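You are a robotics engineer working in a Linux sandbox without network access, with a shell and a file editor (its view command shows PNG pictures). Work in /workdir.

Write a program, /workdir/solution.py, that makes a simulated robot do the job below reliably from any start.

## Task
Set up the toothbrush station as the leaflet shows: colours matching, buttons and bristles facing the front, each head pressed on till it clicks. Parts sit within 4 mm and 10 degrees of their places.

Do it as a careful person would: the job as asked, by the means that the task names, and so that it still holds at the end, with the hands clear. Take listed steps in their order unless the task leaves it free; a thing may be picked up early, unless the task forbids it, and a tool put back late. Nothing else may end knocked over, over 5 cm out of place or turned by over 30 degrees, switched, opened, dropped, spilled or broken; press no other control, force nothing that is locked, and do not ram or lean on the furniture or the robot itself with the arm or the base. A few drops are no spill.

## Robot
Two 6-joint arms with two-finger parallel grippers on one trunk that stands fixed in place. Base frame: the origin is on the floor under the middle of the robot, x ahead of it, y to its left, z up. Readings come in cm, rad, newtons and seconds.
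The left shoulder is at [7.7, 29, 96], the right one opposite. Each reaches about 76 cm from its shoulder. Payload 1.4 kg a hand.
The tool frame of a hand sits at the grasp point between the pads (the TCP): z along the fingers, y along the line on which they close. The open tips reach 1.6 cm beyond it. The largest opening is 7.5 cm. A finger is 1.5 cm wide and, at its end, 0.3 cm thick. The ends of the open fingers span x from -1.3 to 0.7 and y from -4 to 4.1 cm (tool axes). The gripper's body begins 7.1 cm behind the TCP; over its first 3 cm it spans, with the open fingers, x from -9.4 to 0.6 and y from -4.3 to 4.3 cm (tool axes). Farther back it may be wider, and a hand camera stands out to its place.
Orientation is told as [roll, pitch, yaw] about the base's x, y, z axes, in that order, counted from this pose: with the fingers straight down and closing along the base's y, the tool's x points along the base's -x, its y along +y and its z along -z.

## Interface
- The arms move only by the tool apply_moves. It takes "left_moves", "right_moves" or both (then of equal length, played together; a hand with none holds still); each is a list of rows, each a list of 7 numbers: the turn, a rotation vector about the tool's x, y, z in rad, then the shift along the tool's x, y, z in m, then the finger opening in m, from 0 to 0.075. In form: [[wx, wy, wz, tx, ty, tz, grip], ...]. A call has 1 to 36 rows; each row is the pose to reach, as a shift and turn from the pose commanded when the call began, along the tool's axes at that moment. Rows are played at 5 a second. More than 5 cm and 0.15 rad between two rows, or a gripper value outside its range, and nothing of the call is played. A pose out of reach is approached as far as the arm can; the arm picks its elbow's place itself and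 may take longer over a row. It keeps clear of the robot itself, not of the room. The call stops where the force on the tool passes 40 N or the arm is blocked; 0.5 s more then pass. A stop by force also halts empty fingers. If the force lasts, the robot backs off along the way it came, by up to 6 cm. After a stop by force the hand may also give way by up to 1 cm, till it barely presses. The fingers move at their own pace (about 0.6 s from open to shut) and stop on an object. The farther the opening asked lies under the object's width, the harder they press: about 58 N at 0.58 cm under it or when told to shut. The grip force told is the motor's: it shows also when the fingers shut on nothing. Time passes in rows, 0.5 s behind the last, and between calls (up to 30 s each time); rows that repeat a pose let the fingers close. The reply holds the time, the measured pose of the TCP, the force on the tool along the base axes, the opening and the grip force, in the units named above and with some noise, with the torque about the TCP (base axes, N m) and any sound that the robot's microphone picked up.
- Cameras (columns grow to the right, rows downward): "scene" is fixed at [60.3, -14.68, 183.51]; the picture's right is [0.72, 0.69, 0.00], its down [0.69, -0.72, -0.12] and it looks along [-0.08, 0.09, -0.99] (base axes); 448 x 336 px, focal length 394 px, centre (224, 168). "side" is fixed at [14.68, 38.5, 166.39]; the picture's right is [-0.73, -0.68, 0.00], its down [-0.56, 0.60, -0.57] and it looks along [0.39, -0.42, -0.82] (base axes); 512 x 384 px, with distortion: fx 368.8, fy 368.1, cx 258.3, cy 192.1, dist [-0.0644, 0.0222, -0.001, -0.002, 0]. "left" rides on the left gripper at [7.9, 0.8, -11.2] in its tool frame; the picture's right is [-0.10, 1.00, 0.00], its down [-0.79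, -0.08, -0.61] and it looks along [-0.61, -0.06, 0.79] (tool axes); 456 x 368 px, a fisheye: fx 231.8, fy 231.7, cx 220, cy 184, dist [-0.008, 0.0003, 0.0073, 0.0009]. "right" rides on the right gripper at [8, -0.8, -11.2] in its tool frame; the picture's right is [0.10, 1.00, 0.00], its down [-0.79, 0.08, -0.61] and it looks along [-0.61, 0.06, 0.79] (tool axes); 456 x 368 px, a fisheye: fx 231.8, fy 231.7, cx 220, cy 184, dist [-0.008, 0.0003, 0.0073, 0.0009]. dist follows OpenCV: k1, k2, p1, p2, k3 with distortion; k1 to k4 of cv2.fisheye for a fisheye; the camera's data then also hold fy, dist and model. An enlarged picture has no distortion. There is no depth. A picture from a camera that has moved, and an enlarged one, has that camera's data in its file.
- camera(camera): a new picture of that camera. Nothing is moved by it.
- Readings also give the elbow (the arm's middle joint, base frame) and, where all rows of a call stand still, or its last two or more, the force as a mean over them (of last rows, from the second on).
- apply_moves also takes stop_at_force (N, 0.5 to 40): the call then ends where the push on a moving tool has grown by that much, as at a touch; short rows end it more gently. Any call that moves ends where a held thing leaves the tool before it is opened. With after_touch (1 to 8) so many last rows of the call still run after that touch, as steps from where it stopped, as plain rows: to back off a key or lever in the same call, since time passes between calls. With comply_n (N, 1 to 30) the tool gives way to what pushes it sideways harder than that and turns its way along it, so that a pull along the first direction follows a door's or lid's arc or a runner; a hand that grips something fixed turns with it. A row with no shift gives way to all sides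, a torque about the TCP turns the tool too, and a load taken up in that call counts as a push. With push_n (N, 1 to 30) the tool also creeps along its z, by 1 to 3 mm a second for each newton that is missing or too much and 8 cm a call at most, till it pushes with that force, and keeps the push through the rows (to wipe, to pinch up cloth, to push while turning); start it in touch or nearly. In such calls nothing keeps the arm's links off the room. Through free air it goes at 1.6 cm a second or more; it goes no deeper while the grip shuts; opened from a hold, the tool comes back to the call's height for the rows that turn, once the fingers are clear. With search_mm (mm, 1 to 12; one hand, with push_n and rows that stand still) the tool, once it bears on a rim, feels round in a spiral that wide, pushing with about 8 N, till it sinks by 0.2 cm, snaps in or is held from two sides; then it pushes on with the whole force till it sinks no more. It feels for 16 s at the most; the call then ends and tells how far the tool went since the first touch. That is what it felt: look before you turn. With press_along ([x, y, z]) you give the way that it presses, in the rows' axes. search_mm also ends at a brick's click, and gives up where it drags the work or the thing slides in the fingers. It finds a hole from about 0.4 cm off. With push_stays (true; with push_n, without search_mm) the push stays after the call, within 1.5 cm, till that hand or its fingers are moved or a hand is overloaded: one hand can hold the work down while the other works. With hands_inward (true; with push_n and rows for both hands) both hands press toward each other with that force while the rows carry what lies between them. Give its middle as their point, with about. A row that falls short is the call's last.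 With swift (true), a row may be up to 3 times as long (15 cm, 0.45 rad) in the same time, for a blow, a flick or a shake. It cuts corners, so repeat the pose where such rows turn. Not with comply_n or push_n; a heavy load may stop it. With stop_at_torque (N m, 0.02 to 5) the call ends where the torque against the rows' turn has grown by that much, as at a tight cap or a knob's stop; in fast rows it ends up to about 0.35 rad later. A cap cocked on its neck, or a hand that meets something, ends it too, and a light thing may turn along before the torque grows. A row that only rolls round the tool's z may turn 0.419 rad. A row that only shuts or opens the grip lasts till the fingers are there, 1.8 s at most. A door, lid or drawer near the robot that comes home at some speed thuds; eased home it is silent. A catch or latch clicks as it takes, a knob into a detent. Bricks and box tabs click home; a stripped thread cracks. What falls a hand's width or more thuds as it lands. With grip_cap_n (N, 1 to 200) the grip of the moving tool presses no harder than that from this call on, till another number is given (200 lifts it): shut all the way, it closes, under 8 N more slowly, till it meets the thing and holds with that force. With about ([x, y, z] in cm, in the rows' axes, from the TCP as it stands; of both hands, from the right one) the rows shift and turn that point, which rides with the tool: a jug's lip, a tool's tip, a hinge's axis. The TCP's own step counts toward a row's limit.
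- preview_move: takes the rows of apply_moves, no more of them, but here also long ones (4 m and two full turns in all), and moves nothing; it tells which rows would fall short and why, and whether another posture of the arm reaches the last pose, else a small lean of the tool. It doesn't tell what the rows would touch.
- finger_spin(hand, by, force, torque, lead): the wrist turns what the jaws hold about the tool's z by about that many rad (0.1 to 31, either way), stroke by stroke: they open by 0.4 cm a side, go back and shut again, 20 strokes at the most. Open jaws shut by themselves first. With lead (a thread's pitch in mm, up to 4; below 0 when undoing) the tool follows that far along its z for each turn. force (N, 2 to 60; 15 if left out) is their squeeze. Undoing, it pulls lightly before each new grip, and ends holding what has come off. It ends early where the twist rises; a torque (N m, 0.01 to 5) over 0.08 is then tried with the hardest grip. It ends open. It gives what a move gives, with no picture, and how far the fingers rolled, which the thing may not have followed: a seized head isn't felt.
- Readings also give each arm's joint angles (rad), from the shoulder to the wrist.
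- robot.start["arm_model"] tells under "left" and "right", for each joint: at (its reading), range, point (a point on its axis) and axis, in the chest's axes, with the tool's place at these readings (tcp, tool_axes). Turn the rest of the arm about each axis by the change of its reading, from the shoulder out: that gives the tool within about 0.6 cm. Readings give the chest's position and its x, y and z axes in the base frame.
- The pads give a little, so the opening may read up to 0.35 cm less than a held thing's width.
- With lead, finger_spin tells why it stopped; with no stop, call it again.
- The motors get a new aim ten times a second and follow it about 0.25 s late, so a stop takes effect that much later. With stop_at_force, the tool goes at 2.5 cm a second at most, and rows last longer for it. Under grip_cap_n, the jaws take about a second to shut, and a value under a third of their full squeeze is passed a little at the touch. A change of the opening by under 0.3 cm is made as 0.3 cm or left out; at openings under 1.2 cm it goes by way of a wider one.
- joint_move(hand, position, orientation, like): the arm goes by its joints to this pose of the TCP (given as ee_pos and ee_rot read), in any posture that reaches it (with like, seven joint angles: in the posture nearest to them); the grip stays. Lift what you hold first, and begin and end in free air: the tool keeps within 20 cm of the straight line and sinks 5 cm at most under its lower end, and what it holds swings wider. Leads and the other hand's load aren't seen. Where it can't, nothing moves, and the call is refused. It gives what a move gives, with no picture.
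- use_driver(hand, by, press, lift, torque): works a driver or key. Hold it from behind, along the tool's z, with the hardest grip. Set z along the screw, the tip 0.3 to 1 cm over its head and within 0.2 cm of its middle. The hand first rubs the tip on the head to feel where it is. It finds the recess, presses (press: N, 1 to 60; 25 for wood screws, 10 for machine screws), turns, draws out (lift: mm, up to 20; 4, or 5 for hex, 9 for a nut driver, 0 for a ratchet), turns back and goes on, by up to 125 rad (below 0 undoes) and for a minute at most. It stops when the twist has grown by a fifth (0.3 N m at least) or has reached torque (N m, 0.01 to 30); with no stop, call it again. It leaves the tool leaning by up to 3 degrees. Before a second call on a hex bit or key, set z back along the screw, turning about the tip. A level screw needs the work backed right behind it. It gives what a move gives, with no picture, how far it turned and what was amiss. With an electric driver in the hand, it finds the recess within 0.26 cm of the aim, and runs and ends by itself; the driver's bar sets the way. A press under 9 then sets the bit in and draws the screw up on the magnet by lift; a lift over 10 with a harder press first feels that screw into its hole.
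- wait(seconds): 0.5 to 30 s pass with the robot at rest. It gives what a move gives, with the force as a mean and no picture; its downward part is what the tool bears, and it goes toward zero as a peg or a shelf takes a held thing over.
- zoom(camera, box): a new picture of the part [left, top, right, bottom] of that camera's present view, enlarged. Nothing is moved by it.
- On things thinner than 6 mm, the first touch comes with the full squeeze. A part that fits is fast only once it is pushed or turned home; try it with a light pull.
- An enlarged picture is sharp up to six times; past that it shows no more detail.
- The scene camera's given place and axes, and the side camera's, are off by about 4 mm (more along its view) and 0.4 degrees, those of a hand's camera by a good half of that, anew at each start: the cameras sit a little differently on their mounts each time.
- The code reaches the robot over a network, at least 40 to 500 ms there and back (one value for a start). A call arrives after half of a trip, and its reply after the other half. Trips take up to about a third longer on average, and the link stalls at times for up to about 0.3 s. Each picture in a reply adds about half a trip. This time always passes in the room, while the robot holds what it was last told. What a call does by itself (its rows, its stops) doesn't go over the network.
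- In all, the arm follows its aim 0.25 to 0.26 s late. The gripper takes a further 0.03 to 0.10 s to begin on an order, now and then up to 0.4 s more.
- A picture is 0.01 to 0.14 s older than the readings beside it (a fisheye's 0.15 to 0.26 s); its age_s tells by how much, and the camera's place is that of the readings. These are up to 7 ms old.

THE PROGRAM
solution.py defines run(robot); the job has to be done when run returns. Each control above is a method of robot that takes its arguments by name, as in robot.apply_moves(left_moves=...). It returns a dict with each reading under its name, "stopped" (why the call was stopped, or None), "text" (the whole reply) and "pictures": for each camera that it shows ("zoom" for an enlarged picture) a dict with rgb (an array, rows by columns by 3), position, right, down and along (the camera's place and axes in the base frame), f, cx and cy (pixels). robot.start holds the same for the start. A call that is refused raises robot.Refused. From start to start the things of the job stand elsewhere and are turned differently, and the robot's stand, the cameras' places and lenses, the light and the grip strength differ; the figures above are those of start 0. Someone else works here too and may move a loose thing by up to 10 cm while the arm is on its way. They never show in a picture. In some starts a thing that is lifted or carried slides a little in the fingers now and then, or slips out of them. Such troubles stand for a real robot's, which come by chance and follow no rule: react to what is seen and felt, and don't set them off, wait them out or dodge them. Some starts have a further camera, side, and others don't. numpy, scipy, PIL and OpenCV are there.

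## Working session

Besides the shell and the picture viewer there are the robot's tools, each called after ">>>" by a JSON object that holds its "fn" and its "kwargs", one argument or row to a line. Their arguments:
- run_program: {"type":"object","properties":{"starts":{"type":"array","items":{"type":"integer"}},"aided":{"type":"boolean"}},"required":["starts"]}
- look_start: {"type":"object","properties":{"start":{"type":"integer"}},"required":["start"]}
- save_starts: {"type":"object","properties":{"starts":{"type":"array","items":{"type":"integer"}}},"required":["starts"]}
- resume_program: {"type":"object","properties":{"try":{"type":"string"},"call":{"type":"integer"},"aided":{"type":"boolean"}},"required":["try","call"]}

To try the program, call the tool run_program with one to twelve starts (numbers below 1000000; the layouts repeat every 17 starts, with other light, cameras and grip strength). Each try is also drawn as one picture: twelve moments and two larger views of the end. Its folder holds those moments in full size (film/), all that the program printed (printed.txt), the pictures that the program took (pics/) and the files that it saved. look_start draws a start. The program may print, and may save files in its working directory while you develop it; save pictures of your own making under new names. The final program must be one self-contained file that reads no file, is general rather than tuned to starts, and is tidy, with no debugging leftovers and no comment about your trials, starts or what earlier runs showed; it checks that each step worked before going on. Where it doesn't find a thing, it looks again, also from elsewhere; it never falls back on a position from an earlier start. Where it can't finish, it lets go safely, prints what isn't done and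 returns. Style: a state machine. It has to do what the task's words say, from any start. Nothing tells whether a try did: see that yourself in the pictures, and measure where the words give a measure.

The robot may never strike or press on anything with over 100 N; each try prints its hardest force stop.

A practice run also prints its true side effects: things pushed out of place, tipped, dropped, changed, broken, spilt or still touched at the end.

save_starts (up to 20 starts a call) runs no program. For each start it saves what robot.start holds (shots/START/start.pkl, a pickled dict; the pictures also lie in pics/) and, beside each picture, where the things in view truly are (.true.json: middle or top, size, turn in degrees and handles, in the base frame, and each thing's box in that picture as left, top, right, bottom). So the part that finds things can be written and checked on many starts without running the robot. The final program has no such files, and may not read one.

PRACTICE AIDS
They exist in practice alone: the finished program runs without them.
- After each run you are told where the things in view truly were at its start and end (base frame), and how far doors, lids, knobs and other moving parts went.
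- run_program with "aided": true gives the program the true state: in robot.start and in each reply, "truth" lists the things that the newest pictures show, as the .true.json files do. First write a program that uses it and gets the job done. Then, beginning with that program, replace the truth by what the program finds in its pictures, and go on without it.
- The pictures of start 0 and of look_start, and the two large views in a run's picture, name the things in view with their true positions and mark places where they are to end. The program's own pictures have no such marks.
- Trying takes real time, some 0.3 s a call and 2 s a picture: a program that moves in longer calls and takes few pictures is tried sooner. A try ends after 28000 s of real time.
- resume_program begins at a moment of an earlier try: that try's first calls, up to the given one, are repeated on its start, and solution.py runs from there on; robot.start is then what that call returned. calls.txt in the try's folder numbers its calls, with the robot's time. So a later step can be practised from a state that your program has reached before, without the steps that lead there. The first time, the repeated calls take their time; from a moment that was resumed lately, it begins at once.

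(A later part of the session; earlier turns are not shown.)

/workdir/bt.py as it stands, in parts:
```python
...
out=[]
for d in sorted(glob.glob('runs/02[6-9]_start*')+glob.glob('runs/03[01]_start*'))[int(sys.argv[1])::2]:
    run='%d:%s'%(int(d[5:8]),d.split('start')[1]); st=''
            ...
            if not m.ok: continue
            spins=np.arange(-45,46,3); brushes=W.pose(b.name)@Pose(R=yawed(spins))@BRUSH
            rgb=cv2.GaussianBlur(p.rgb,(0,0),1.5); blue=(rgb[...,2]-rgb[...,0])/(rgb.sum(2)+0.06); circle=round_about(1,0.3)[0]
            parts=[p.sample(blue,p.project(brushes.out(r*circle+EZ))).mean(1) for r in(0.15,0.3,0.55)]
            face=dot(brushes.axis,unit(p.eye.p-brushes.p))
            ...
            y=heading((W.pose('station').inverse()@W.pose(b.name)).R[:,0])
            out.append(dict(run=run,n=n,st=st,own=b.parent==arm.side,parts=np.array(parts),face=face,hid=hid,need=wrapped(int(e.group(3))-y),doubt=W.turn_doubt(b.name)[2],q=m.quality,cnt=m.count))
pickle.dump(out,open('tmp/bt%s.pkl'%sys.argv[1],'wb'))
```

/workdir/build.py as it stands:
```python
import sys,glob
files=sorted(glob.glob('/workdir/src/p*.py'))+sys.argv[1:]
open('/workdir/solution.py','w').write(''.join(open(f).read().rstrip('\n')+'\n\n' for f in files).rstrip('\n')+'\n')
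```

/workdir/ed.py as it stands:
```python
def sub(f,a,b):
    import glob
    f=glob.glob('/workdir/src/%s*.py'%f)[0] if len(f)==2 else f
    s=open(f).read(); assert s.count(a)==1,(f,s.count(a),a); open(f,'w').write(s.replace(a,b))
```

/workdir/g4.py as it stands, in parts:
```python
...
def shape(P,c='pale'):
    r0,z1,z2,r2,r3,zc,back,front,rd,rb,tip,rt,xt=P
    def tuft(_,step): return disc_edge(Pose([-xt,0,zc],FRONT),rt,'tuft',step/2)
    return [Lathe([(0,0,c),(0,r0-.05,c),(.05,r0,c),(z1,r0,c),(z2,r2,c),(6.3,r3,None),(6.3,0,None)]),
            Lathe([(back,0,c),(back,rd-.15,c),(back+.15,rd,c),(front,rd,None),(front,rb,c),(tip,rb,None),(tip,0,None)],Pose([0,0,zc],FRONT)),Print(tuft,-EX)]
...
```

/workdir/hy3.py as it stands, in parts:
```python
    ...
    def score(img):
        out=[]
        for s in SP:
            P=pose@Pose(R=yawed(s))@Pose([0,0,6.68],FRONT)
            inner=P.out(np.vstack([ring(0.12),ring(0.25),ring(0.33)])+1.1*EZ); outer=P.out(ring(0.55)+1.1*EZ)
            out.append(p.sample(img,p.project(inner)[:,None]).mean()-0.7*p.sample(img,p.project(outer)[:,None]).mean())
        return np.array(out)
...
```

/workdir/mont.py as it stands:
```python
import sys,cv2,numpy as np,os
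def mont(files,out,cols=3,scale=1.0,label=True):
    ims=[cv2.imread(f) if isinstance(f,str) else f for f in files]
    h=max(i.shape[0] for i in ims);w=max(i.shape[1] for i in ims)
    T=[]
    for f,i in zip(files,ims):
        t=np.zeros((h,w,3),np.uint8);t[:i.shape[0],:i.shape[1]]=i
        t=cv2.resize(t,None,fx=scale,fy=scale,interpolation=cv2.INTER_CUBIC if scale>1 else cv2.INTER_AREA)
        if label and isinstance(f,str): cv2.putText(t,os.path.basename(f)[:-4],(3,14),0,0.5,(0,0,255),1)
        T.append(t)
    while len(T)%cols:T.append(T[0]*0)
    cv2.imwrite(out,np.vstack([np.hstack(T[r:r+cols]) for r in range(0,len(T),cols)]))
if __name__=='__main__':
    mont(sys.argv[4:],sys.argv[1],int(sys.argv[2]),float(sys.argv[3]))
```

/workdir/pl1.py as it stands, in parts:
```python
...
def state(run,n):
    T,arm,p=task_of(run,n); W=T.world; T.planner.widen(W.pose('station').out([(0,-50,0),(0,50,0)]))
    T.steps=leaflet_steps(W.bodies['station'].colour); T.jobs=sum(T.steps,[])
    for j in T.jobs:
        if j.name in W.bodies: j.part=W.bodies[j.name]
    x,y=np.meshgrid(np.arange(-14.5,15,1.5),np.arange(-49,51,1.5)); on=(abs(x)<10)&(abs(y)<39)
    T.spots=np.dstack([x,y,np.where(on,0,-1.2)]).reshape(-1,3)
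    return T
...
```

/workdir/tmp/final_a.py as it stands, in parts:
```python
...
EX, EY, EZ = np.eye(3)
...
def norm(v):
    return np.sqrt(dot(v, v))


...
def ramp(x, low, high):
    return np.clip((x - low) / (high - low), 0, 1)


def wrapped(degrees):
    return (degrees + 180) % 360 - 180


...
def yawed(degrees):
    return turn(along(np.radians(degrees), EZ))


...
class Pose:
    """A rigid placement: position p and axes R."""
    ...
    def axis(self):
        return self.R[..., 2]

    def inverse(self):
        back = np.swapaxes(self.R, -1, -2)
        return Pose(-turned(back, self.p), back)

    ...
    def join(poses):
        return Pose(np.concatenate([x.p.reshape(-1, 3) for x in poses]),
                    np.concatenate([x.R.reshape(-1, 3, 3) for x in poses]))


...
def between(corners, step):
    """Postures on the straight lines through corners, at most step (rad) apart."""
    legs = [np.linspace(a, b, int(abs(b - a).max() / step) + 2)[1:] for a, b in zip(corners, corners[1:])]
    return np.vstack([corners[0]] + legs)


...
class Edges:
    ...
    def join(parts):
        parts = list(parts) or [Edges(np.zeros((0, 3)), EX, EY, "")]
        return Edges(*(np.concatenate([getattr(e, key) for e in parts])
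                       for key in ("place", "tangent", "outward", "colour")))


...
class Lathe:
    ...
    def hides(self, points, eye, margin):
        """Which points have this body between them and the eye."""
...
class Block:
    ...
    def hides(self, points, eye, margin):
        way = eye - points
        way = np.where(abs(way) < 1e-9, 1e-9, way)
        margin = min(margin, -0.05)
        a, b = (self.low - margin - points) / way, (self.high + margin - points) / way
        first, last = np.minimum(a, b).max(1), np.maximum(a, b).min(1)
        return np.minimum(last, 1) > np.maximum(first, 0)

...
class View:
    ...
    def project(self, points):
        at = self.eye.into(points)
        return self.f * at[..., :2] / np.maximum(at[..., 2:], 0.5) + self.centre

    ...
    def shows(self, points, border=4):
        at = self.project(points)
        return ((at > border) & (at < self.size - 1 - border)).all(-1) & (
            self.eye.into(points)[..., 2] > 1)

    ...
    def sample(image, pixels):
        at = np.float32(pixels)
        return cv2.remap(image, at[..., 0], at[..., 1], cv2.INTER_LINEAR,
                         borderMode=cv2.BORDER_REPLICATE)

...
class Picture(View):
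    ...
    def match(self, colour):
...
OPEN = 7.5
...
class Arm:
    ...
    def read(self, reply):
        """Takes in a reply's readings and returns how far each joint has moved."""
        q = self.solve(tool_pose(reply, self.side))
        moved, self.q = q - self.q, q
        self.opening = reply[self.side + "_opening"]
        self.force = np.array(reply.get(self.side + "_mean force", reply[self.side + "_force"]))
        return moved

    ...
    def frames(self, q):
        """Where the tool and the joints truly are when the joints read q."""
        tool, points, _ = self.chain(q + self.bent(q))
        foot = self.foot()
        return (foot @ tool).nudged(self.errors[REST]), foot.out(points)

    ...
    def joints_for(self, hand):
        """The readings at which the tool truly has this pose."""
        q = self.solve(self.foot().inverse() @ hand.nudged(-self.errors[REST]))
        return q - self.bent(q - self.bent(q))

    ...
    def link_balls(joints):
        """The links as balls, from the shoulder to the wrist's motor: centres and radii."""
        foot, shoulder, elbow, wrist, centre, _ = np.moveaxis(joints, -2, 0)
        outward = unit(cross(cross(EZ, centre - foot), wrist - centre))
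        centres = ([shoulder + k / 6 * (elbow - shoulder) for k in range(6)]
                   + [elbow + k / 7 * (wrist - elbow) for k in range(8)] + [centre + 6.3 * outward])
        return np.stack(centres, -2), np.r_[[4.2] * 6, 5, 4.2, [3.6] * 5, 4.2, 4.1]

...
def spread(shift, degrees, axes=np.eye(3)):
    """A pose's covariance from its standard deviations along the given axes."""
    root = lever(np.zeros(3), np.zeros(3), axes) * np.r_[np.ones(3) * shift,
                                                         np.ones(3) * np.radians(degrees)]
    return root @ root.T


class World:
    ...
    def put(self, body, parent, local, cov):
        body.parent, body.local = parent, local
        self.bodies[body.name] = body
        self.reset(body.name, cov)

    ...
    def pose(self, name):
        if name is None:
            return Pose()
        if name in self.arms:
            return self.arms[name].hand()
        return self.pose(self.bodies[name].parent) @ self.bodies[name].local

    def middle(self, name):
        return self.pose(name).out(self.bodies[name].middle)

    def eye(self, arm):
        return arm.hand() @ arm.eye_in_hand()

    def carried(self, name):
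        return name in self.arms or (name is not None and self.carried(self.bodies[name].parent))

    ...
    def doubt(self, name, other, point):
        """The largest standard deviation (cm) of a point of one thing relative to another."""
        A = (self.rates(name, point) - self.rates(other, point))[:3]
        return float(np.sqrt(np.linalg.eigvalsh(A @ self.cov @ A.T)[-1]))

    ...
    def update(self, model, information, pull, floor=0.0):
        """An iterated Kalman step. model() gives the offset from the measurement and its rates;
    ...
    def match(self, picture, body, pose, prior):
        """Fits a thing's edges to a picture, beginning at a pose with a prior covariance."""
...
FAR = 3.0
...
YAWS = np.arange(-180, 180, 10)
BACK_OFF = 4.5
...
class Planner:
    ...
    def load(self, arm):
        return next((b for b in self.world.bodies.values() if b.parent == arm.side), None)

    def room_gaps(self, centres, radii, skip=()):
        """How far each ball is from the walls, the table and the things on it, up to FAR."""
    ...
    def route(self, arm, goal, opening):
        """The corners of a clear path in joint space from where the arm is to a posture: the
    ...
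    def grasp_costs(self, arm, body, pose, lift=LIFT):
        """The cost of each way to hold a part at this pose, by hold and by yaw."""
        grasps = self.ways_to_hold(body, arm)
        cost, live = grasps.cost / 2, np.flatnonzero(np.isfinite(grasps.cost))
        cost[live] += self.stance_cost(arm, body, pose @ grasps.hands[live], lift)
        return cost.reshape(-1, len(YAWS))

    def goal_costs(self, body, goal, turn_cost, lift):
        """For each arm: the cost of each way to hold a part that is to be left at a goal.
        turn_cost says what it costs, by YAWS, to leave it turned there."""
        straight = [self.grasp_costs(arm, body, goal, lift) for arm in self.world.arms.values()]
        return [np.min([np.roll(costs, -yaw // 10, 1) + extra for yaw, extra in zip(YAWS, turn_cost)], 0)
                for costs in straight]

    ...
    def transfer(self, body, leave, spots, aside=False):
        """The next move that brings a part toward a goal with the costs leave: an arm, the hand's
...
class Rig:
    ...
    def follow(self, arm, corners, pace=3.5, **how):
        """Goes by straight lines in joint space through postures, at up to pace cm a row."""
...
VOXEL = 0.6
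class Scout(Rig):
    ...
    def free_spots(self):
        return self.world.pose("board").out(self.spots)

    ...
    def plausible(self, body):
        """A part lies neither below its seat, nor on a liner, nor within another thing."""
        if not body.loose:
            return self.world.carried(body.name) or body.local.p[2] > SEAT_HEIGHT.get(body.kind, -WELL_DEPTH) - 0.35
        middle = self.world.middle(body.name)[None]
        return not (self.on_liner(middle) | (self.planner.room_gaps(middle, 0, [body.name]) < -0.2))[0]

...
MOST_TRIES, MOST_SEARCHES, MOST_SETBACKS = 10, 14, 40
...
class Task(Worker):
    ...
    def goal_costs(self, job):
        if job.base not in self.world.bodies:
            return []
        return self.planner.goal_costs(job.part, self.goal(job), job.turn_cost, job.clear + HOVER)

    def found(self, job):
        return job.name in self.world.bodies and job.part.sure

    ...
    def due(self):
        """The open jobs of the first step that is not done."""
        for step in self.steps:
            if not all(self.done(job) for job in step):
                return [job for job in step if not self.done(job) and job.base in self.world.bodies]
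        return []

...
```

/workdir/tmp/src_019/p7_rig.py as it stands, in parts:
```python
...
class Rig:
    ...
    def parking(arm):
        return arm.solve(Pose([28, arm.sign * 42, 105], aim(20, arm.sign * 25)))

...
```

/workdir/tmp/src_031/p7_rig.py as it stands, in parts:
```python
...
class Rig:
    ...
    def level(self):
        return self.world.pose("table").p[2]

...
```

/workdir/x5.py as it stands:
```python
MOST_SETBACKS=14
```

View /workdir/tmp/m.png

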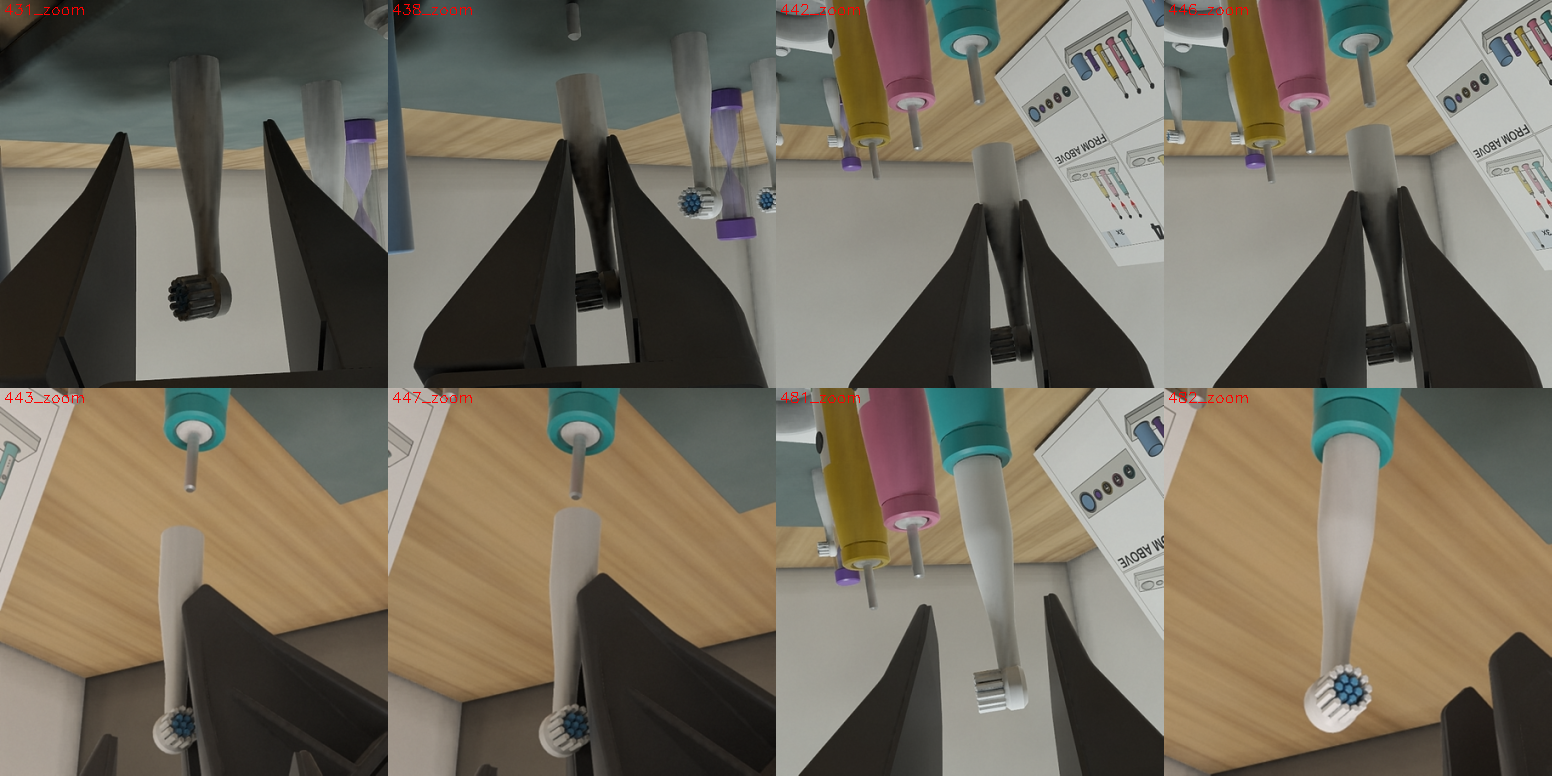

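```bash
cd /workdir
cat > bt3.py <<'E'
import pickle,numpy as np
np.set_printoptions(precision=2,suppress=True,linewidth=200)
D=pickle.load(open('tmp/bt0.pkl','rb'))+pickle.load(open('tmp/bt1.pkl','rb'))
spins=np.arange(-45,46,3); E=[]; last=None
for r in D:
    s=np.array([.5,.5,-.7])@r['parts']; s[r['face']<0.2]=0; k=s.argmax(); r['s'],r['spin']=s[k],spins[k]
    if r['st']=='FETCH' or last is None or last['run']!=r['run'] or r['n']-last['n']>3: E.append([])
    E[-1].append(r); last=r
E=[e for e in E if any(r['st']=='ALIGN' for r in e)]
print(len(E))
for e in E:
    A=[r for r in e if r['st']=='ALIGN']
    if max(r['s'] for r in A)<0.1: print(e[0]['run'],e[0]['n'],' | '.join('%s f%.2f s%.3f %d/%.0f'%('own' if r['own'] else 'oth',r['face'][15],r['s'],r['spin'],r['need']) for r in e[:5]))
for lo,hi in((0.03,.05),(.05,.07),(.07,.09),(.09,.11),(.11,.15),(.15,1)):
  for own in(1,0):
    x=np.array([r['spin']-r['need'] for r in D if lo<=r['s']<hi and r['own']==own and r['run']!='28:77'])
    if len(x): print(lo,hi,own,len(x),'mean %.1f'%x.mean(),np.percentile(abs(x),[50,90,100]))
E
python3 bt3.py
```

```text
160
28:75 101 own f0.91 s0.060 0/1 | own f0.89 s0.063 6/4 | own f0.90 s0.070 3/4
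30:83 125 own f0.94 s0.096 -3/-2 | own f0.94 s0.065 -6/-2 | oth f-0.14 s0.000 -18/-1 | own f0.94 s0.080 -3/-2 | oth f-0.15 s0.000 -18/-1
30:89 114 oth f0.81 s0.077 -12/-4 | own f0.54 s0.069 -3/-3 | oth f0.81 s0.084 -9/-1
31:84 93 own f0.58 s0.106 0/-1 | own f0.53 s0.042 0/-3 | oth f0.83 s0.034 -3/-6 | own f0.52 s0.082 -3/-5 | oth f0.77 s0.058 -6/-5
31:98 114 own f0.94 s0.102 -3/-0 | own f0.94 s0.096 0/1 | oth f0.26 s0.000 -45/0 | own f0.94 s0.100 3/1 | oth f0.24 s0.000 -45/0
27:59 129 own f0.96 s0.097 0/-2 | own f0.96 s0.071 -6/-5 | oth f0.21 s0.000 3/-5
27:62 116 own f0.90 s0.111 -3/1 | own f0.89 s0.070 -3/-1 | oth f0.31 s0.000 -45/-2 | own f0.88 s0.098 -3/-2 | oth f0.29 s0.000 -45/-3
28:68 124 own f0.96 s0.099 -3/-1 | own f0.96 s0.090 -3/-2 | oth f-0.18 s0.000 -21/-1 | own f0.96 s0.098 -3/0 | oth f-0.16 s0.000 -18/-1
28:70 120 own f0.89 s0.079 -9/-1 | own f0.88 s0.095 -6/-2 | oth f0.24 s0.000 -45/-4 | own f0.88 s0.088 -6/-2 | oth f0.24 s0.000 -45/-3
28:76 145 own f0.93 s0.081 0/-4 | own f0.93 s0.081 -6/-5 | oth f0.03 s0.000 -9/-6 | own f0.93 s0.078 -6/-6 | oth f0.04 s0.000 -9/-6
30:84 102 own f0.94 s0.097 0/-2 | own f0.94 s0.091 0/-1 | oth f0.01 s0.000 -9/-1 | own f0.93 s0.091 -3/-1 | oth f0.02 s0.000 -9/-1
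30:84 112 own f-0.16 s0.000 -45/6 | own f0.16 s0.004 -45/-175 | oth f-0.97 s0.000 -45/6 | oth f-0.96 s0.000 -45/5 | own f0.13 s0.000 -15/-176
31:101 89 own f0.59 s0.030 -3/-1 | own f0.55 s0.045 0/-4 | oth f0.64 s0.042 -6/-5 | own f0.55 s0.079 -3/-5 | oth f0.61 s0.049 -9/-5
31:93 114 own f0.96 s0.082 0/-1 | own f0.96 s0.080 -6/-3 | oth f0.20 s0.000 3/-4 | own f0.96 s0.083 -6/-3 | oth f0.23 s0.000 3/-3
31:95 96 own f0.57 s0.082 6/-1 | oth f0.80 s0.034 -18/-1 | oth f0.78 s0.052 -9/0 | oth f0.77 s0.058 -9/1 | oth f0.77 s0.057 -6/1
0.03 0.05 1 9 mean 2.9 [3.46 5.65 8.03]
0.03 0.05 0 5 mean -5.3 [ 3.91 13.31 17.02]
0.05 0.07 1 9 mean -2.9 [3.01 6.96 7.77]
0.05 0.07 0 5 mean -4.3 [6.77 9.61 9.81]
0.07 0.09 1 29 mean 0.2 [ 2.02  7.51 16.37]
0.07 0.09 0 6 mean -3.6 [7.73 8.02 8.11]
0.09 0.11 1 88 mean -1.0 [1.76 4.   9.09]
0.09 0.11 0 5 mean -0.2 [1.58 3.31 4.24]
0.11 0.15 1 198 mean -0.6 [1.46 3.89 7.11]
0.11 0.15 0 7 mean 0.3 [3.56 5.71 5.93]
0.15 1 1 111 mean 0.3 [0.9  2.69 3.81]
0.15 1 0 35 mean 0.6 [1.42 2.74 7.47]
```

```bash
cd /workdir; python3 - <<'E'
s=open('bt.py').read()
s=s.replace("spins=np.arange(-45,46,3); brushes","spins=np.arange(-60,61,3); brushes")
s=s.replace("parts=[p.sample(blue,p.project(brushes.out(r*circle+EZ))).mean(1) for r in(0.15,0.3,0.55)]",
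 "pts=[brushes.out(r*circle+EZ) for r in(0.15,0.3,0.55)]; parts=[p.sample(blue,p.project(x)) for x in pts]; vis=[~W.arms[b.parent].hides(x.reshape(-1,3),p.eye.p,0.0).reshape(x.shape[:2]) for x in pts]; vis1=[~W.arms[b.parent].hides(x.reshape(-1,3),p.eye.p).reshape(x.shape[:2]) for x in pts]")
s=s.replace("parts=np.array(parts),","parts=np.array(parts),vis=np.array(vis),vis1=np.array(vis1),").replace("tmp/bt%s","tmp/bu%s").replace("'runs/03[01]_start*'","'runs/03[014]_start*'")
open('bu.py','w').write(s)
E
(timeout 1500 python3 bu.py 0 > tmp/bu0.log 2>&1 &) ; timeout 570 python3 bu.py 1; cat tmp/bu0.log; ls -la tmp/bu*; grep -n "BRUSH" src/*.py
```

```text
-rw-r--r-- 1 agent agent       0 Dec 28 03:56 tmp/bu0.log
-rw-r--r-- 1 agent agent 7019619 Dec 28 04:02 tmp/bu1.pkl
src/p2_shapes.py:212:BRUSH = Pose([0, 0, 6.68], FRONT)
src/p2_shapes.py:240:        return disc_edge(BRUSH @ Pose(1.1 * EZ), 0.4, "tuft", step / 2)
src/p2_shapes.py:244:                   (1.13, 0.6, None), (1.13, 0, None)], BRUSH),
src/p2_shapes.py:260:        return Edges.join(sides + ends).placed(BRUSH)
src/p5_world.py:337:        brushes = self.pose(name) @ Pose(R=yawed(spins)) @ BRUSH
```

```bash
cd /workdir; sleep 60; ls -la tmp/bu*; cat > bu2.py <<'E'
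import pickle,numpy as np
np.set_printoptions(precision=2,suppress=True,linewidth=200)
D=pickle.load(open('tmp/bu0.pkl','rb'))+pickle.load(open('tmp/bu1.pkl','rb'))
D=[r for r in D if abs(r['need'])<50 and not (r['run']=='28:77' and r['n']>116)]
spins=np.arange(-60,61,3); print(len(D)); Wt=np.array([.5,.5,-.7])
def plain(r): return Wt@r['parts'].mean(2)
def masked(key,k=0.15):
    def f(r):
        v=r[key]; return Wt@((r['parts']*v).mean(2)/np.maximum(v.mean(2),k))
    return f
def clipped(r):
    p=r['parts']; return Wt@np.sqrt(np.maximum(p-np.percentile(p,20),0)).mean(2)/3
for name,f in(('plain',plain),('vis .5',masked('vis',.5)),('vis .7',masked('vis',.7)),('vis1 .6',masked('vis1',.6))):
  print(name)
  for r in D:
    s=f(r); s[r['face']<0.2]=0; k=s.argmax(); r['s'],r['spin']=s[k],spins[k]
  for own in(1,0):
    for lo,hi in((0.02,.03),(0.03,.05),(.05,.07),(.07,.09),(.09,.12),(.12,1)):
      x=np.array([r['spin']-r['need'] for r in D if lo<=r['s']<hi and r['own']==own])
      if len(x): print('  ',own,lo,hi,len(x),'mean %.1f'%x.mean(),np.percentile(abs(x),[50,90,100]))
E
python3 bu2.py
```

```text
-rw-r--r-- 1 agent agent       0 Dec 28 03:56 tmp/bu0.log
-rw-r--r-- 1 agent agent 7051888 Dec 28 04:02 tmp/bu0.pkl
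-rw-r--r-- 1 agent agent 7019619 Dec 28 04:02 tmp/bu1.pkl
828
plain
   1 0.02 0.03 1 mean -2.0 [1.98 1.98 1.98]
   1 0.03 0.05 10 mean 3.3 [3.6  7.06 8.03]
   1 0.05 0.07 9 mean -2.9 [3.01 6.96 7.77]
   1 0.07 0.09 30 mean 0.7 [ 2.16  7.95 16.37]
   1 0.09 0.12 145 mean -0.9 [1.82 4.08 9.09]
   1 0.12 1 268 mean -0.2 [1.04 3.22 7.11]
   0 0.03 0.05 5 mean -5.3 [ 3.91 13.31 17.02]
   0 0.05 0.07 5 mean -4.3 [6.77 9.61 9.81]
   0 0.07 0.09 7 mean -3.8 [7.56 8.   8.11]
   0 0.09 0.12 10 mean 1.4 [2.31 5.6  5.93]
   0 0.12 1 42 mean 0.3 [1.39 2.94 7.47]
vis .5
   1 0.02 0.03 23 mean 19.7 [17.03 40.03 81.57]
   1 0.03 0.05 25 mean 2.6 [ 6.28 28.3  58.98]
   1 0.05 0.07 13 mean -0.9 [ 2.49  5.78 13.86]
   1 0.07 0.09 34 mean 2.3 [ 3.1  10.44 15.75]
   1 0.09 0.12 89 mean 2.1 [ 6.92 10.8  16.49]
   1 0.12 1 291 mean 0.6 [ 5.24  8.17 15.33]
   0 0.02 0.03 5 mean -69.3 [76.85 83.44 84.28]
   0 0.03 0.05 6 mean -4.0 [ 8.53 15.92 17.02]
   0 0.05 0.07 4 mean -2.3 [7.32 9.22 9.81]
   0 0.07 0.09 2 mean -7.7 [7.71 8.03 8.11]
   0 0.09 0.12 11 mean -0.6 [2.17 5.56 7.24]
   0 0.12 1 46 mean 0.6 [1.53 3.95 7.47]
vis .7
   1 0.02 0.03 22 mean 3.1 [ 7.95 31.02 58.98]
   1 0.03 0.05 19 mean 1.7 [ 3.67  9.65 21.78]
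   1 0.05 0.07 53 mean 2.1 [ 2.98  7.54 15.75]
   1 0.07 0.09 58 mean 1.1 [ 4.44  8.57 21.37]
   1 0.09 0.12 121 mean 0.9 [ 3.44  7.41 12.16]
   1 0.12 1 184 mean -0.2 [3.08 6.07 8.93]
   0 0.03 0.05 7 mean -7.0 [14.82 17.54 18.32]
   0 0.05 0.07 3 mean -3.8 [ 7.86 16.62 18.81]
   0 0.07 0.09 4 mean -4.5 [5.83 7.87 8.11]
   0 0.09 0.12 11 mean -0.5 [2.17 5.56 7.24]
   0 0.12 1 44 mean 0.6 [1.46 3.73 7.47]
vis1 .6
   1 0.02 0.03 23 mean 6.1 [12.01 38.63 58.98]
   1 0.03 0.05 23 mean 1.8 [ 3.86 10.4  21.78]
   1 0.05 0.07 24 mean 2.0 [3.09 6.32 7.14]
   1 0.07 0.09 43 mean 2.4 [ 2.66  9.93 15.75]
   1 0.09 0.12 118 mean 1.8 [ 5.71  8.85 14.88]
   1 0.12 1 234 mean 0.3 [ 4.11  7.41 12.33]
   0 0.02 0.03 1 mean -55.3 [55.3 55.3 55.3]
   0 0.03 0.05 6 mean -1.0 [ 4.46 11.28 14.82]
   0 0.05 0.07 5 mean -4.0 [7.86 9.13 9.81]
   0 0.07 0.09 1 mean 2.6 [2.58 2.58 2.58]
   0 0.09 0.12 6 mean -3.0 [4.27 4.95 4.98]
   0 0.12 1 51 mean 0.5 [1.68 5.74 7.75]
```

```bash
cd /workdir; cat > pl10.py <<'E'
from pl1 import *
import sys
for d in sorted(glob.glob('runs/030_start*')+glob.glob('runs/031_start*'))[int(sys.argv[1])::2]:
    run='%d:%s'%(int(d[5:8]),d.split('start')[1]); n=0
    for l in open(d+'/log.txt'):
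        if re.match(r'v\d\d\d',l): n=int(l[1:4])
        m=re.match(r'   plan head-(.) (\w+) h([\d.]+) p(-?\d+) y(-?\d+) (None|\()',l)
        if not m or abs(wrapped(int(m.group(5))))<35: continue
        T=state(run,n); W=T.world; P=T.planner
        j=[j for j in T.steps[2] if j.base[0]==m.group(1)][0]
        if j.name not in W.bodies or W.pose(j.name).axis[2]<.9: continue
        out=[]
        for arm,b in zip(W.arms.values(),T.goal_costs(j)):
            c=P.grasp_costs(arm,j.part,W.pose(j.name))+b
            out.append(arm.side[0]+' '+' '.join('%d:%.1f'%(y,v) for y,v in zip(YAWS,c.min(0)) if v<4))
        print(run,int(run.split(':')[1])%17,l.strip(),'|',' | '.join(out),flush=True)
E
(python3 pl10.py 0 > tmp/a0.log 2>&1 &); python3 pl10.py 1; sleep 20; cat tmp/a0.log
```

```text
30:80 12 plan head-p right h3.4 p55 y60 None | l 10:2.6 20:0.4 30:1.2 40:1.2 | r 10:0.8 20:0.7 40:1.1 50:1.0 60:1.1 70:1.1 80:1.1 90:1.1 100:1.3
30:84 16 plan head-y right h2.5 p25 y-80 None | l  | r -80:0.8
30:84 16 plan head-y right h2.9 p25 y-170 (array([38.22, -7.65, 75.27]), array([0., 0., 1.])) | l  | r 
31:101 16 plan head-t left h3.2 p50 y-50 None | l -80:1.1 -70:1.1 -60:1.1 -50:1.0 -40:1.1 -30:1.5 | r 10:2.5 80:2.2
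31:93 8 plan head-t right h3.2 p60 y70 None | l -70:3.5 -60:1.8 -50:1.8 -40:3.1 | r 10:3.7 60:1.6 70:1.5 80:3.5
31:95 10 plan head-t right h3.2 p50 y50 None | l -20:3.0 -10:3.4 | r 10:2.7 20:1.7 30:1.3 40:1.2 50:1.0 60:1.1 70:1.1 80:1.2 90:1.6
30:89 4 plan head-t right h3.4 p55 y60 None | l -80:1.4 -70:1.2 -60:1.3 | r 50:3.3 60:1.1 70:1.1 80:1.5
30:89 4 plan head-p right h3.2 p50 y50 None | l -30:3.8 | r -20:1.3 -10:2.6 30:1.1 40:1.1 50:1.0 60:1.1 70:1.1 80:1.1 90:1.2
31:100 15 plan head-t left h3.0 p55 y-60 None | l -80:1.4 -70:1.1 -60:1.1 -50:1.1 -40:1.2 -30:1.3 -20:3.2 | r -10:1.4 0:1.4 10:1.7 20:2.6
31:84 16 plan head-t left h3.2 p50 y-50 None | l -80:1.1 -70:1.1 -60:1.1 -50:1.0 -40:1.1 -30:1.5 | r 10:2.6 80:2.1
31:94 9 plan head-y left h3.2 p50 y-50 None | l -80:1.1 -70:1.1 -60:1.1 -50:1.0 -40:1.1 -30:1.1 -20:1.3 | r -30:1.3 -20:1.3 -10:1.4 0:2.7 10:2.7 30:1.4
```

```bash
cd /workdir; cat > tmp/e15.py <<'E'
from ed import sub
sub('p5','''        if found.ok and body.kind == "head" and body.parent == arm.side:''','''        if found.ok and body.kind == "head" and self.carried(name):''')
sub('p5','''        """By how many degrees a held head has spun, if by many. Between the fingers its outline
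        tells this badly, but the blue middle of its bristles shows."""
        spins = np.arange(-45, 46, 3)''','''        """By how many degrees a held head has spun, if by more than the picture leaves in doubt. Between
        the fingers its outline tells this badly, but the blue middle of its bristles shows."""
        spins = np.arange(-60, 61, 3)''')
sub('p5','''        spin = spins[score.argmax()]
        return spin if score.max() > 0.04 and abs(spin) > 7 else 0''','''        spin, doubt = spins[score.argmax()], np.interp(score.max(), (0.03, 0.11), (19, 7), left=np.inf)
        return spin if abs(spin) > doubt else 0''')
sub('p6','''            cost += ramp(abs(pitch), 15, 70) + 1.5 * (abs(height - 2) > 1)''','''            cost += ramp(abs(pitch), 15, 70) + 1.5 * (abs(height - 2) > 1) + 0.8 * ramp(abs(yaw), 15, 75)''')
sub('p6','''FAR = 3.0
''','''FAR = 3.0
RIM = 5.5  # how far the table goes on beyond the sides that the arms keep within
''')
sub('p6','''    def room_gaps(self, centres, radii, skip=()):
        """How far each ball is from the walls, the table and the things on it, up to FAR."""
        world = self.world
        gaps = np.minimum(centres[..., 1] - self.sides[0], self.sides[1] - centres[..., 1])''','''    def room_gaps(self, centres, radii, skip=(), beyond=RIM):
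        """How far each ball is from the table, the things on it and walls this far beyond the sides, up to FAR."""
        world = self.world
        gaps = np.minimum(centres[..., 1] - self.sides[0], self.sides[1] - centres[..., 1]) + beyond''')
sub('p6','''        gaps = self.room_gaps(centres, radii, skip)
''','''        gaps = self.room_gaps(centres, radii, skip, arm.venture)
''')
sub('p4','''        self.q, self.grip = self.q0, OPEN
''','''        self.q, self.grip = self.q0, OPEN
        self.venture = 0.0  # how far it may go to the side beyond what is known to be free
''')
sub('p7','''        """Follows a route. Where the empty hand meets something unknown, it backs off."""''','''        """Follows a route, gingerly if it may lead into the unknown. Where the empty hand meets
        something, it backs off."""''')
sub('p7','''            self.follow(arm, route, 2.5 if load else 3.5)
''','''            if arm.venture:
                self.follow(arm, route, 1.0, stop_at_force=25)
            else:
                self.follow(arm, route, 2.5 if load else 3.5)
''')
sub('p8','''np.arange(right - 2, left + 2, VOXEL)''','''np.arange(right - RIM, left + RIM, VOXEL)''')
sub('p8','''        arms = sorted(self.arms.values(), key=lambda arm: -arm.sign * world.middle(name)[1])
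        ways,''','''        arms = self.arms_by(world.middle(name))
        ways,''')
sub('p8','''        for arm in sorted(self.arms.values(), key=lambda arm: arm.sign * place[1]):''','''        for arm in reversed(self.arms_by(place)):''')
sub('p7','''    # ---- moving

''','''    def arms_by(self, place):
        """The arms, the one on a place's side first."""
        return sorted(self.arms.values(), key=lambda arm: -arm.sign * place[1])

    # ---- moving

''')
sub('pa','''MOST_TRIES, MOST_SEARCHES''','''VENTURES = (0, 4, 7, 10, 13)
MOST_TRIES, MOST_SEARCHES''')
sub('pa','''        for self.arm in self.arms.values():
            load = self.planner.load(self.arm)
            if load:''','''        for self.arm in self.arms.values():
            load, self.arm.venture = self.planner.load(self.arm), 0
            if load:''')
sub('pa','''        moves = ((job, self.planner.transfer(job.part, self.goal_costs(job), self.free_spots())) for job in due)
        chosen = next(((job, move) for job, move in moves if move), None) or self.way_out(due[0])
''','''        chosen = self.first_move(due) or self.way_out(due[0])
''')
sub('pa','''    def way_out(self, job):''','''    def first_move(self, jobs):
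        """The first of these jobs that has a move, and that move. If none has, the arm on a part's
        side may venture ever farther that way."""
        for venture, job in itertools.product(VENTURES, jobs):
            arm = self.arms_by(self.world.middle(job.name))[0]
            arm.venture = venture
            move = self.planner.transfer(job.part, self.goal_costs(job), self.free_spots())
            if move:
                return job, move
            arm.venture = 0
        return None

    def way_out(self, job):''')
E
PYTHONPATH=. python3 tmp/e15.py && python3 build.py dev.py x5.py && python3 - <<'E'
import pickle,glob,numpy as np
F=[]
for d in glob.glob('runs/031_*'):
    last={}
    for c,h,cmd,q,f,mf,t,st in pickle.load(open(d+'/forces.pkl','rb')):
        if h in last and np.linalg.norm(q-last[h][0])>0.3: F.append(np.linalg.norm(np.array(f)-last[h][1]))
        last[h]=(q,np.array(f))
print(len(F),np.percentile(F,[50,90,99,100]))
E
```

```text
1223 [2.51793566 4.48396503 6.08660791 6.53758365]
```

```bash
cd /workdir; sed -i 's/route, 1.0, stop_at_force=25/route, 1.0, stop_at_force=18/' src/p7_rig.py; python3 build.py dev.py x5.py; cat > pl9.py <<'E'
from pl1 import *
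import time
T=state('30:89',59); W=T.world; P=T.planner
j=T.steps[0][2]
P.sides[1]=52
for y,yaw in ((53.4,0),(53.4,180),(46,0),(50,30),(47,90),(47,-90),(44,60)):
    for a in W.arms.values(): a.venture=0; a.q=P.parking(a)
    R=yawed(yaw)@np.array([[0,0,1],[0,-1,0],[1,0,0]]).astype(float)
    pose=Pose(np.array([51.8,y,T.level()+1.3])-R@j.part.middle,R)
    W.put(j.part,'table',W.pose('table').inverse()@pose,spread(.1,1)); t=time.time()
    m=T.first_move([j]); 
    if m:
        arm,g,st=m[1]; q=arm.joints_for(pose@g@Pose(-BACK_OFF*EZ)); r=P.route(arm,q,3.8)
        h,J=arm.frames(between(np.vstack([arm.q,r]),.03)) if r is not None else (None,None)
        print(y,yaw,T.plausible(j.part),arm.side,arm.venture,st and st.p,r is not None and (len(r),(arm.link_balls(J)[0][...,1]+4.1).max()),'%.0f s'%(time.time()-t))
    else: print(y,yaw,None,'%.0f s'%(time.time()-t))
E
python3 pl9.py
```

```text
53.4 0 True left 10 [32.63 16.89 75.15] (1, np.float64(60.32656866783371)) 13 s
53.4 180 True left 7 None (1, np.float64(56.50153236155142)) 8 s
46 0 True left 4 [32.61 16.73 75.15] (1, np.float64(52.28193964410081)) 7 s
50 30 True left 0 [32.93  5.19 75.31] (1, np.float64(48.51950267239387)) 5 s
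47 90 True left 0 [32.74 16.46 75.15] (6, np.float64(46.93101333054908)) 6 s
47 -90 True left 0 None (7, np.float64(46.93101333054908)) 5 s
44 60 True left 0 [32.67 16.7  75.15] (6, np.float64(47.004114057553764)) 6 s
```

>>> {"fn": "resume_program", "kwargs": {
  "try": "033_start123",
  "call": 262,
  "aided": true
}}

```text
start 123: the program crashed; ended at 446 s after 0 calls; force stops 0; side effects: none; picture: runs/035_start123/film.png
truly, at the start (base frame, cm): toothbrush handle middle [53.0, 26.4, 77.0], turned -90.0 degrees; name ring middle [47.0, -19.5, 76.5], turned -90.0 degrees; toothbrush handle middle [53.0, 20.2, 77.0], turned -90.0 degrees; name ring middle [59.0, -19.5, 76.5], turned -90.0 degrees; toothbrush handle middle [53.0, 32.6, 77.0], turned -90.0 degrees; name ring middle [53.0, -19.5, 76.5], turned -90.0 degrees; sand timer middle [68.0, -27.9, 75.1], turned 89.0 degrees; rinsing beaker middle [38.8, -26.3, 78.4], turned 46.0 degrees; brush head middle [58.8, -26.0, 78.9], turned -80.0 degrees; brush head middle [52.8, -26.0, 78.9], turned -98.0 degrees; brush head middle [46.8, -26.0, 78.9], turned -86.0 degrees; toothbrush station middle [52.0, -1.0, 76.7], turned -90.0 degrees; toothbrush board middle [53.0, -1.0, 75.4], turned -90.0 degrees
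truly, at the end (base frame, cm): toothbrush handle middle [52.7, 9.4, 84.3], turned -88.0 degrees; name ring middle [47.0, -19.5, 76.5], turned -89.0 degrees; toothbrush handle middle [52.7, 4.3, 84.3], turned -90.0 degrees; name ring middle [59.0, -19.5, 76.5], turned -90.0 degrees; toothbrush handle middle [51.8, 53.4, 75.3], turned 88.0 degrees; name ring middle [53.0, -19.5, 76.5], turned -90.0 degrees; sand timer middle [68.0, -27.9, 75.1], turned 89.0 degrees; rinsing beaker middle [38.8, -26.3, 78.4], turned 46.0 degrees; brush head middle [58.8, -26.0, 78.9], turned -80.0 degrees; brush head middle [52.8, -26.0, 78.9], turned -98.0 degrees; brush head middle [46.8, -26.0, 78.9], turned -86.0 degrees; bathroom door middle [5.0, 66.9, 99.9], turned to 0.0 degrees (shut 0.0, open 100.0); toothbrush station middle [52.0, -1.0, 76.7], turned -90.0 degrees; toothbrush board middle [53.0, -1.0, 75.4], turned -90.0 degrees
truly, parts that move: bathroom door turns from 0 (shut) to 100 (open) degrees: 0 at the start, 0 to 0 on the way, 0 at the end
Traceback (most recent call last):
  File "solution.py", line 2814, in run
    try: _run(Tap(robot))
         ~~~~^^^^^^^^^^^^
  File "solution.py", line 2713, in run
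    Task(robot).run()
    ~~~~^^^^^^^
  File "solution.py", line 2366, in __init__
    super().__init__(robot)
    ~~~~~~~~~~~~~~~~^^^^^^^
  File "solution.py", line 2160, in __init__
    super().__init__(robot)
    ~~~~~~~~~~~~~~~~^^^^^^^
  File "solution.py", line 1869, in __init__
    super().__init__(robot)
    ~~~~~~~~~~~~~~~~^^^^^^^
  File "solution.py", line 1659, in __init__
    self.arms = {side: Arm(robot.start, side) for side in ("left", "right")}
                       ~~~^^^^^^^^^^^^^^^^^^^
  File "solution.py", line 730, in __init__
    self.lens = start["pictures"][side]
                ~~~~~~~~~~~~~~~~~^^^^^^
KeyError: 'left'
```

```bash
cd /workdir; cat > xres.py <<'E'
MOST_SETBACKS=14
_run3=run
def run(robot):
    start=dict(robot.start); robot.wait(seconds=1); pics={}
    for h in('left','right'):
        r=robot.camera(camera=h); pics[h]=r['pictures'][h]
    start.update(robot.wait(seconds=0.5)); start['pictures']=pics; robot.start=start
    _run3(robot)
E
python3 build.py dev.py xres.py
```

```text
(no output)
```

>>> {"fn": "resume_program", "kwargs": {
  "try": "033_start123",
  "call": 262,
  "aided": true
}}

```text
start 123: the program ran to its end; ended at 487 s after 39 calls; force stops 0; side effects: none; picture: runs/036_start123/film.png
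truly, at the start (base frame, cm): toothbrush handle middle [53.0, 26.4, 77.0], turned -90.0 degrees; name ring middle [47.0, -19.5, 76.5], turned -90.0 degrees; toothbrush handle middle [53.0, 20.2, 77.0], turned -90.0 degrees; name ring middle [59.0, -19.5, 76.5], turned -90.0 degrees; toothbrush handle middle [53.0, 32.6, 77.0], turned -90.0 degrees; name ring middle [53.0, -19.5, 76.5], turned -90.0 degrees; sand timer middle [68.0, -27.9, 75.1], turned 89.0 degrees; rinsing beaker middle [38.8, -26.3, 78.4], turned 46.0 degrees; brush head middle [58.8, -26.0, 78.9], turned -80.0 degrees; brush head middle [52.8, -26.0, 78.9], turned -98.0 degrees; brush head middle [46.8, -26.0, 78.9], turned -86.0 degrees; toothbrush station middle [52.0, -1.0, 76.7], turned -90.0 degrees; toothbrush board middle [53.0, -1.0, 75.4], turned -90.0 degrees
truly, at the end (base frame, cm): toothbrush handle middle [52.7, 9.4, 84.3], turned -88.0 degrees; name ring middle [47.0, -19.5, 76.5], turned -89.0 degrees; toothbrush handle middle [52.7, 4.3, 84.3], turned -90.0 degrees; name ring middle [59.0, -19.5, 76.5], turned -90.0 degrees; toothbrush handle middle [51.8, 53.4, 75.3], turned 88.0 degrees; name ring middle [53.0, -19.5, 76.5], turned -90.0 degrees; sand timer middle [68.0, -27.9, 75.1], turned 89.0 degrees; rinsing beaker middle [38.8, -26.3, 78.4], turned 46.0 degrees; brush head middle [58.8, -26.0, 78.9], turned -80.0 degrees; brush head middle [52.8, -26.0, 78.9], turned -98.0 degrees; brush head middle [46.8, -26.0, 78.9], turned -86.0 degrees
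truly, parts that move: bathroom door turns from 0 (shut) to 100 (open) degrees: 0 at the start, 0 to 0 on the way, 0 at the end
Not done: everything
```

```bash
cd /workdir; cut -c1-170 runs/036_start123/log.txt | head -60; python3 mont.py tmp/m.png 4 0.6 runs/036_start123/s00[1-8].png
```

```text
== SURVEY #0  cpu1 real2
  #1 t453 r n16 d43.18 g7.50  [ 32.43 -29.97 105.  ] F [0.6 0.2 1.4] op 7.5 0.1   
  #2 t456 l n11 d30.05 g7.50  [ 36.19  14.04 103.96] F [-0.9  1.4 -1.7] op 7.5 0.0   
  #3 t457 r n1 d0.00 g0.00 {'seconds': 0.7} [ 32.41 -29.97 104.98] F [0.9 0.4 0.3] op 7.5 0.0   
fingers left 1.00/1.1/102 [-0.18 -0.01  0.19]
  #6 t459 l n6 d7.94 g7.50  [ 35.9  22.1 104.1] F [ 0.  -1.2  0.6] op 7.5 0.0   
  #7 t461 r n1 d0.00 g0.00 {'seconds': 0.7} [ 32.4  -29.97 104.97] F [ 0.9 -0.7  1. ] op 7.5 0.1   
fingers left 1.00/0.3/100 [-0.19 -0.01  0.19]
  #10 t463 l n7 d12.09 g7.50  [ 36.05   9.85 103.77] F [-0.9  1.3 -1.4] op 7.5 0.1   
  #11 t464 r n1 d0.00 g0.00 {'seconds': 0.7} [ 32.38 -29.97 104.97] F [ 0.8  0.  -0.2] op 7.5 0.0   
fingers left 1.00/0.2/100 [-0.19 -0.01  0.19]
  #14 t467 l n6 d6.30 g7.50  [ 35.87  16.25 103.91] F [-1.1  0.2 -1. ] op 7.5 0.1   
  #15 t468 r n1 d0.00 g0.00 {'seconds': 0.7} [ 32.35 -29.98 104.98] F [0.  0.1 0.1] op 7.5 0.0   
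fingers left 0.94/0.2/100 [-0.19 -0.01  0.19]
  #18 t470 l n7 d14.31 g7.50  [ 31.95  29.86 105.26] F [0.7 0.  0.5] op 7.5 0.1   
  #19 t472 r n7 d16.58 g7.50  [ 36.11 -13.96 103.91] F [-1.3 -0.5 -1.1] op 7.5 0.1   
  #20 t474 r n1 d0.00 g0.00 {'seconds': 0.7} [ 36.2  -13.97 103.92] F [ 0.5 -0.7 -0.6] op 7.5 0.0   
fingers right 1.00/0.4/100 [ 0.03 -0.04  0.05]
  #23 t476 r n6 d7.91 g7.50  [ 36.   -21.98 103.98] F [1.  0.5 0.7] op 7.5 0.1   
  #24 t477 r n1 d0.00 g0.00 {'seconds': 0.7} [ 36.05 -21.97 103.98] F [1.4 0.5 0.7] op 7.5 0.1   
fingers right 1.00/0.3/100 [ 0.03 -0.04  0.05]
  #27 t480 r n7 d11.47 g7.50  [ 35.83 -10.46 103.6 ] F [-1.2 -1.3 -0.7] op 7.5 0.0   
  #28 t481 r n1 d0.00 g0.00 {'seconds': 0.7} [ 35.84 -10.5  103.61] F [-0.1  0.5  0.5] op 7.5 0.0   
fingers right 1.00/0.1/102 [ 0.03 -0.04  0.05]
  #31 t483 r n6 d5.43 g7.50  [ 36.26 -15.93 104.27] F [-0.4 -0.3 -0.9] op 7.5 0.0   
  #32 t485 r n1 d0.00 g0.00 {'seconds': 0.7} [ 36.22 -15.93 104.27] F [-0.4 -1.  -0.5] op 7.5 0.0   
fingers right 1.00/0.1/102 [ 0.03 -0.04  0.05]
    table [ 0.    0.   89.78] 0.0
== FINISH #34  cpu2 real19
  #35 t487 r n7 d14.50 g7.50  [ 32.07 -29.99 105.03] F [-0.2 -1.1 -1. ] op 7.5 0.0   
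real 19.917237997055054 cpu 2.314486694
```

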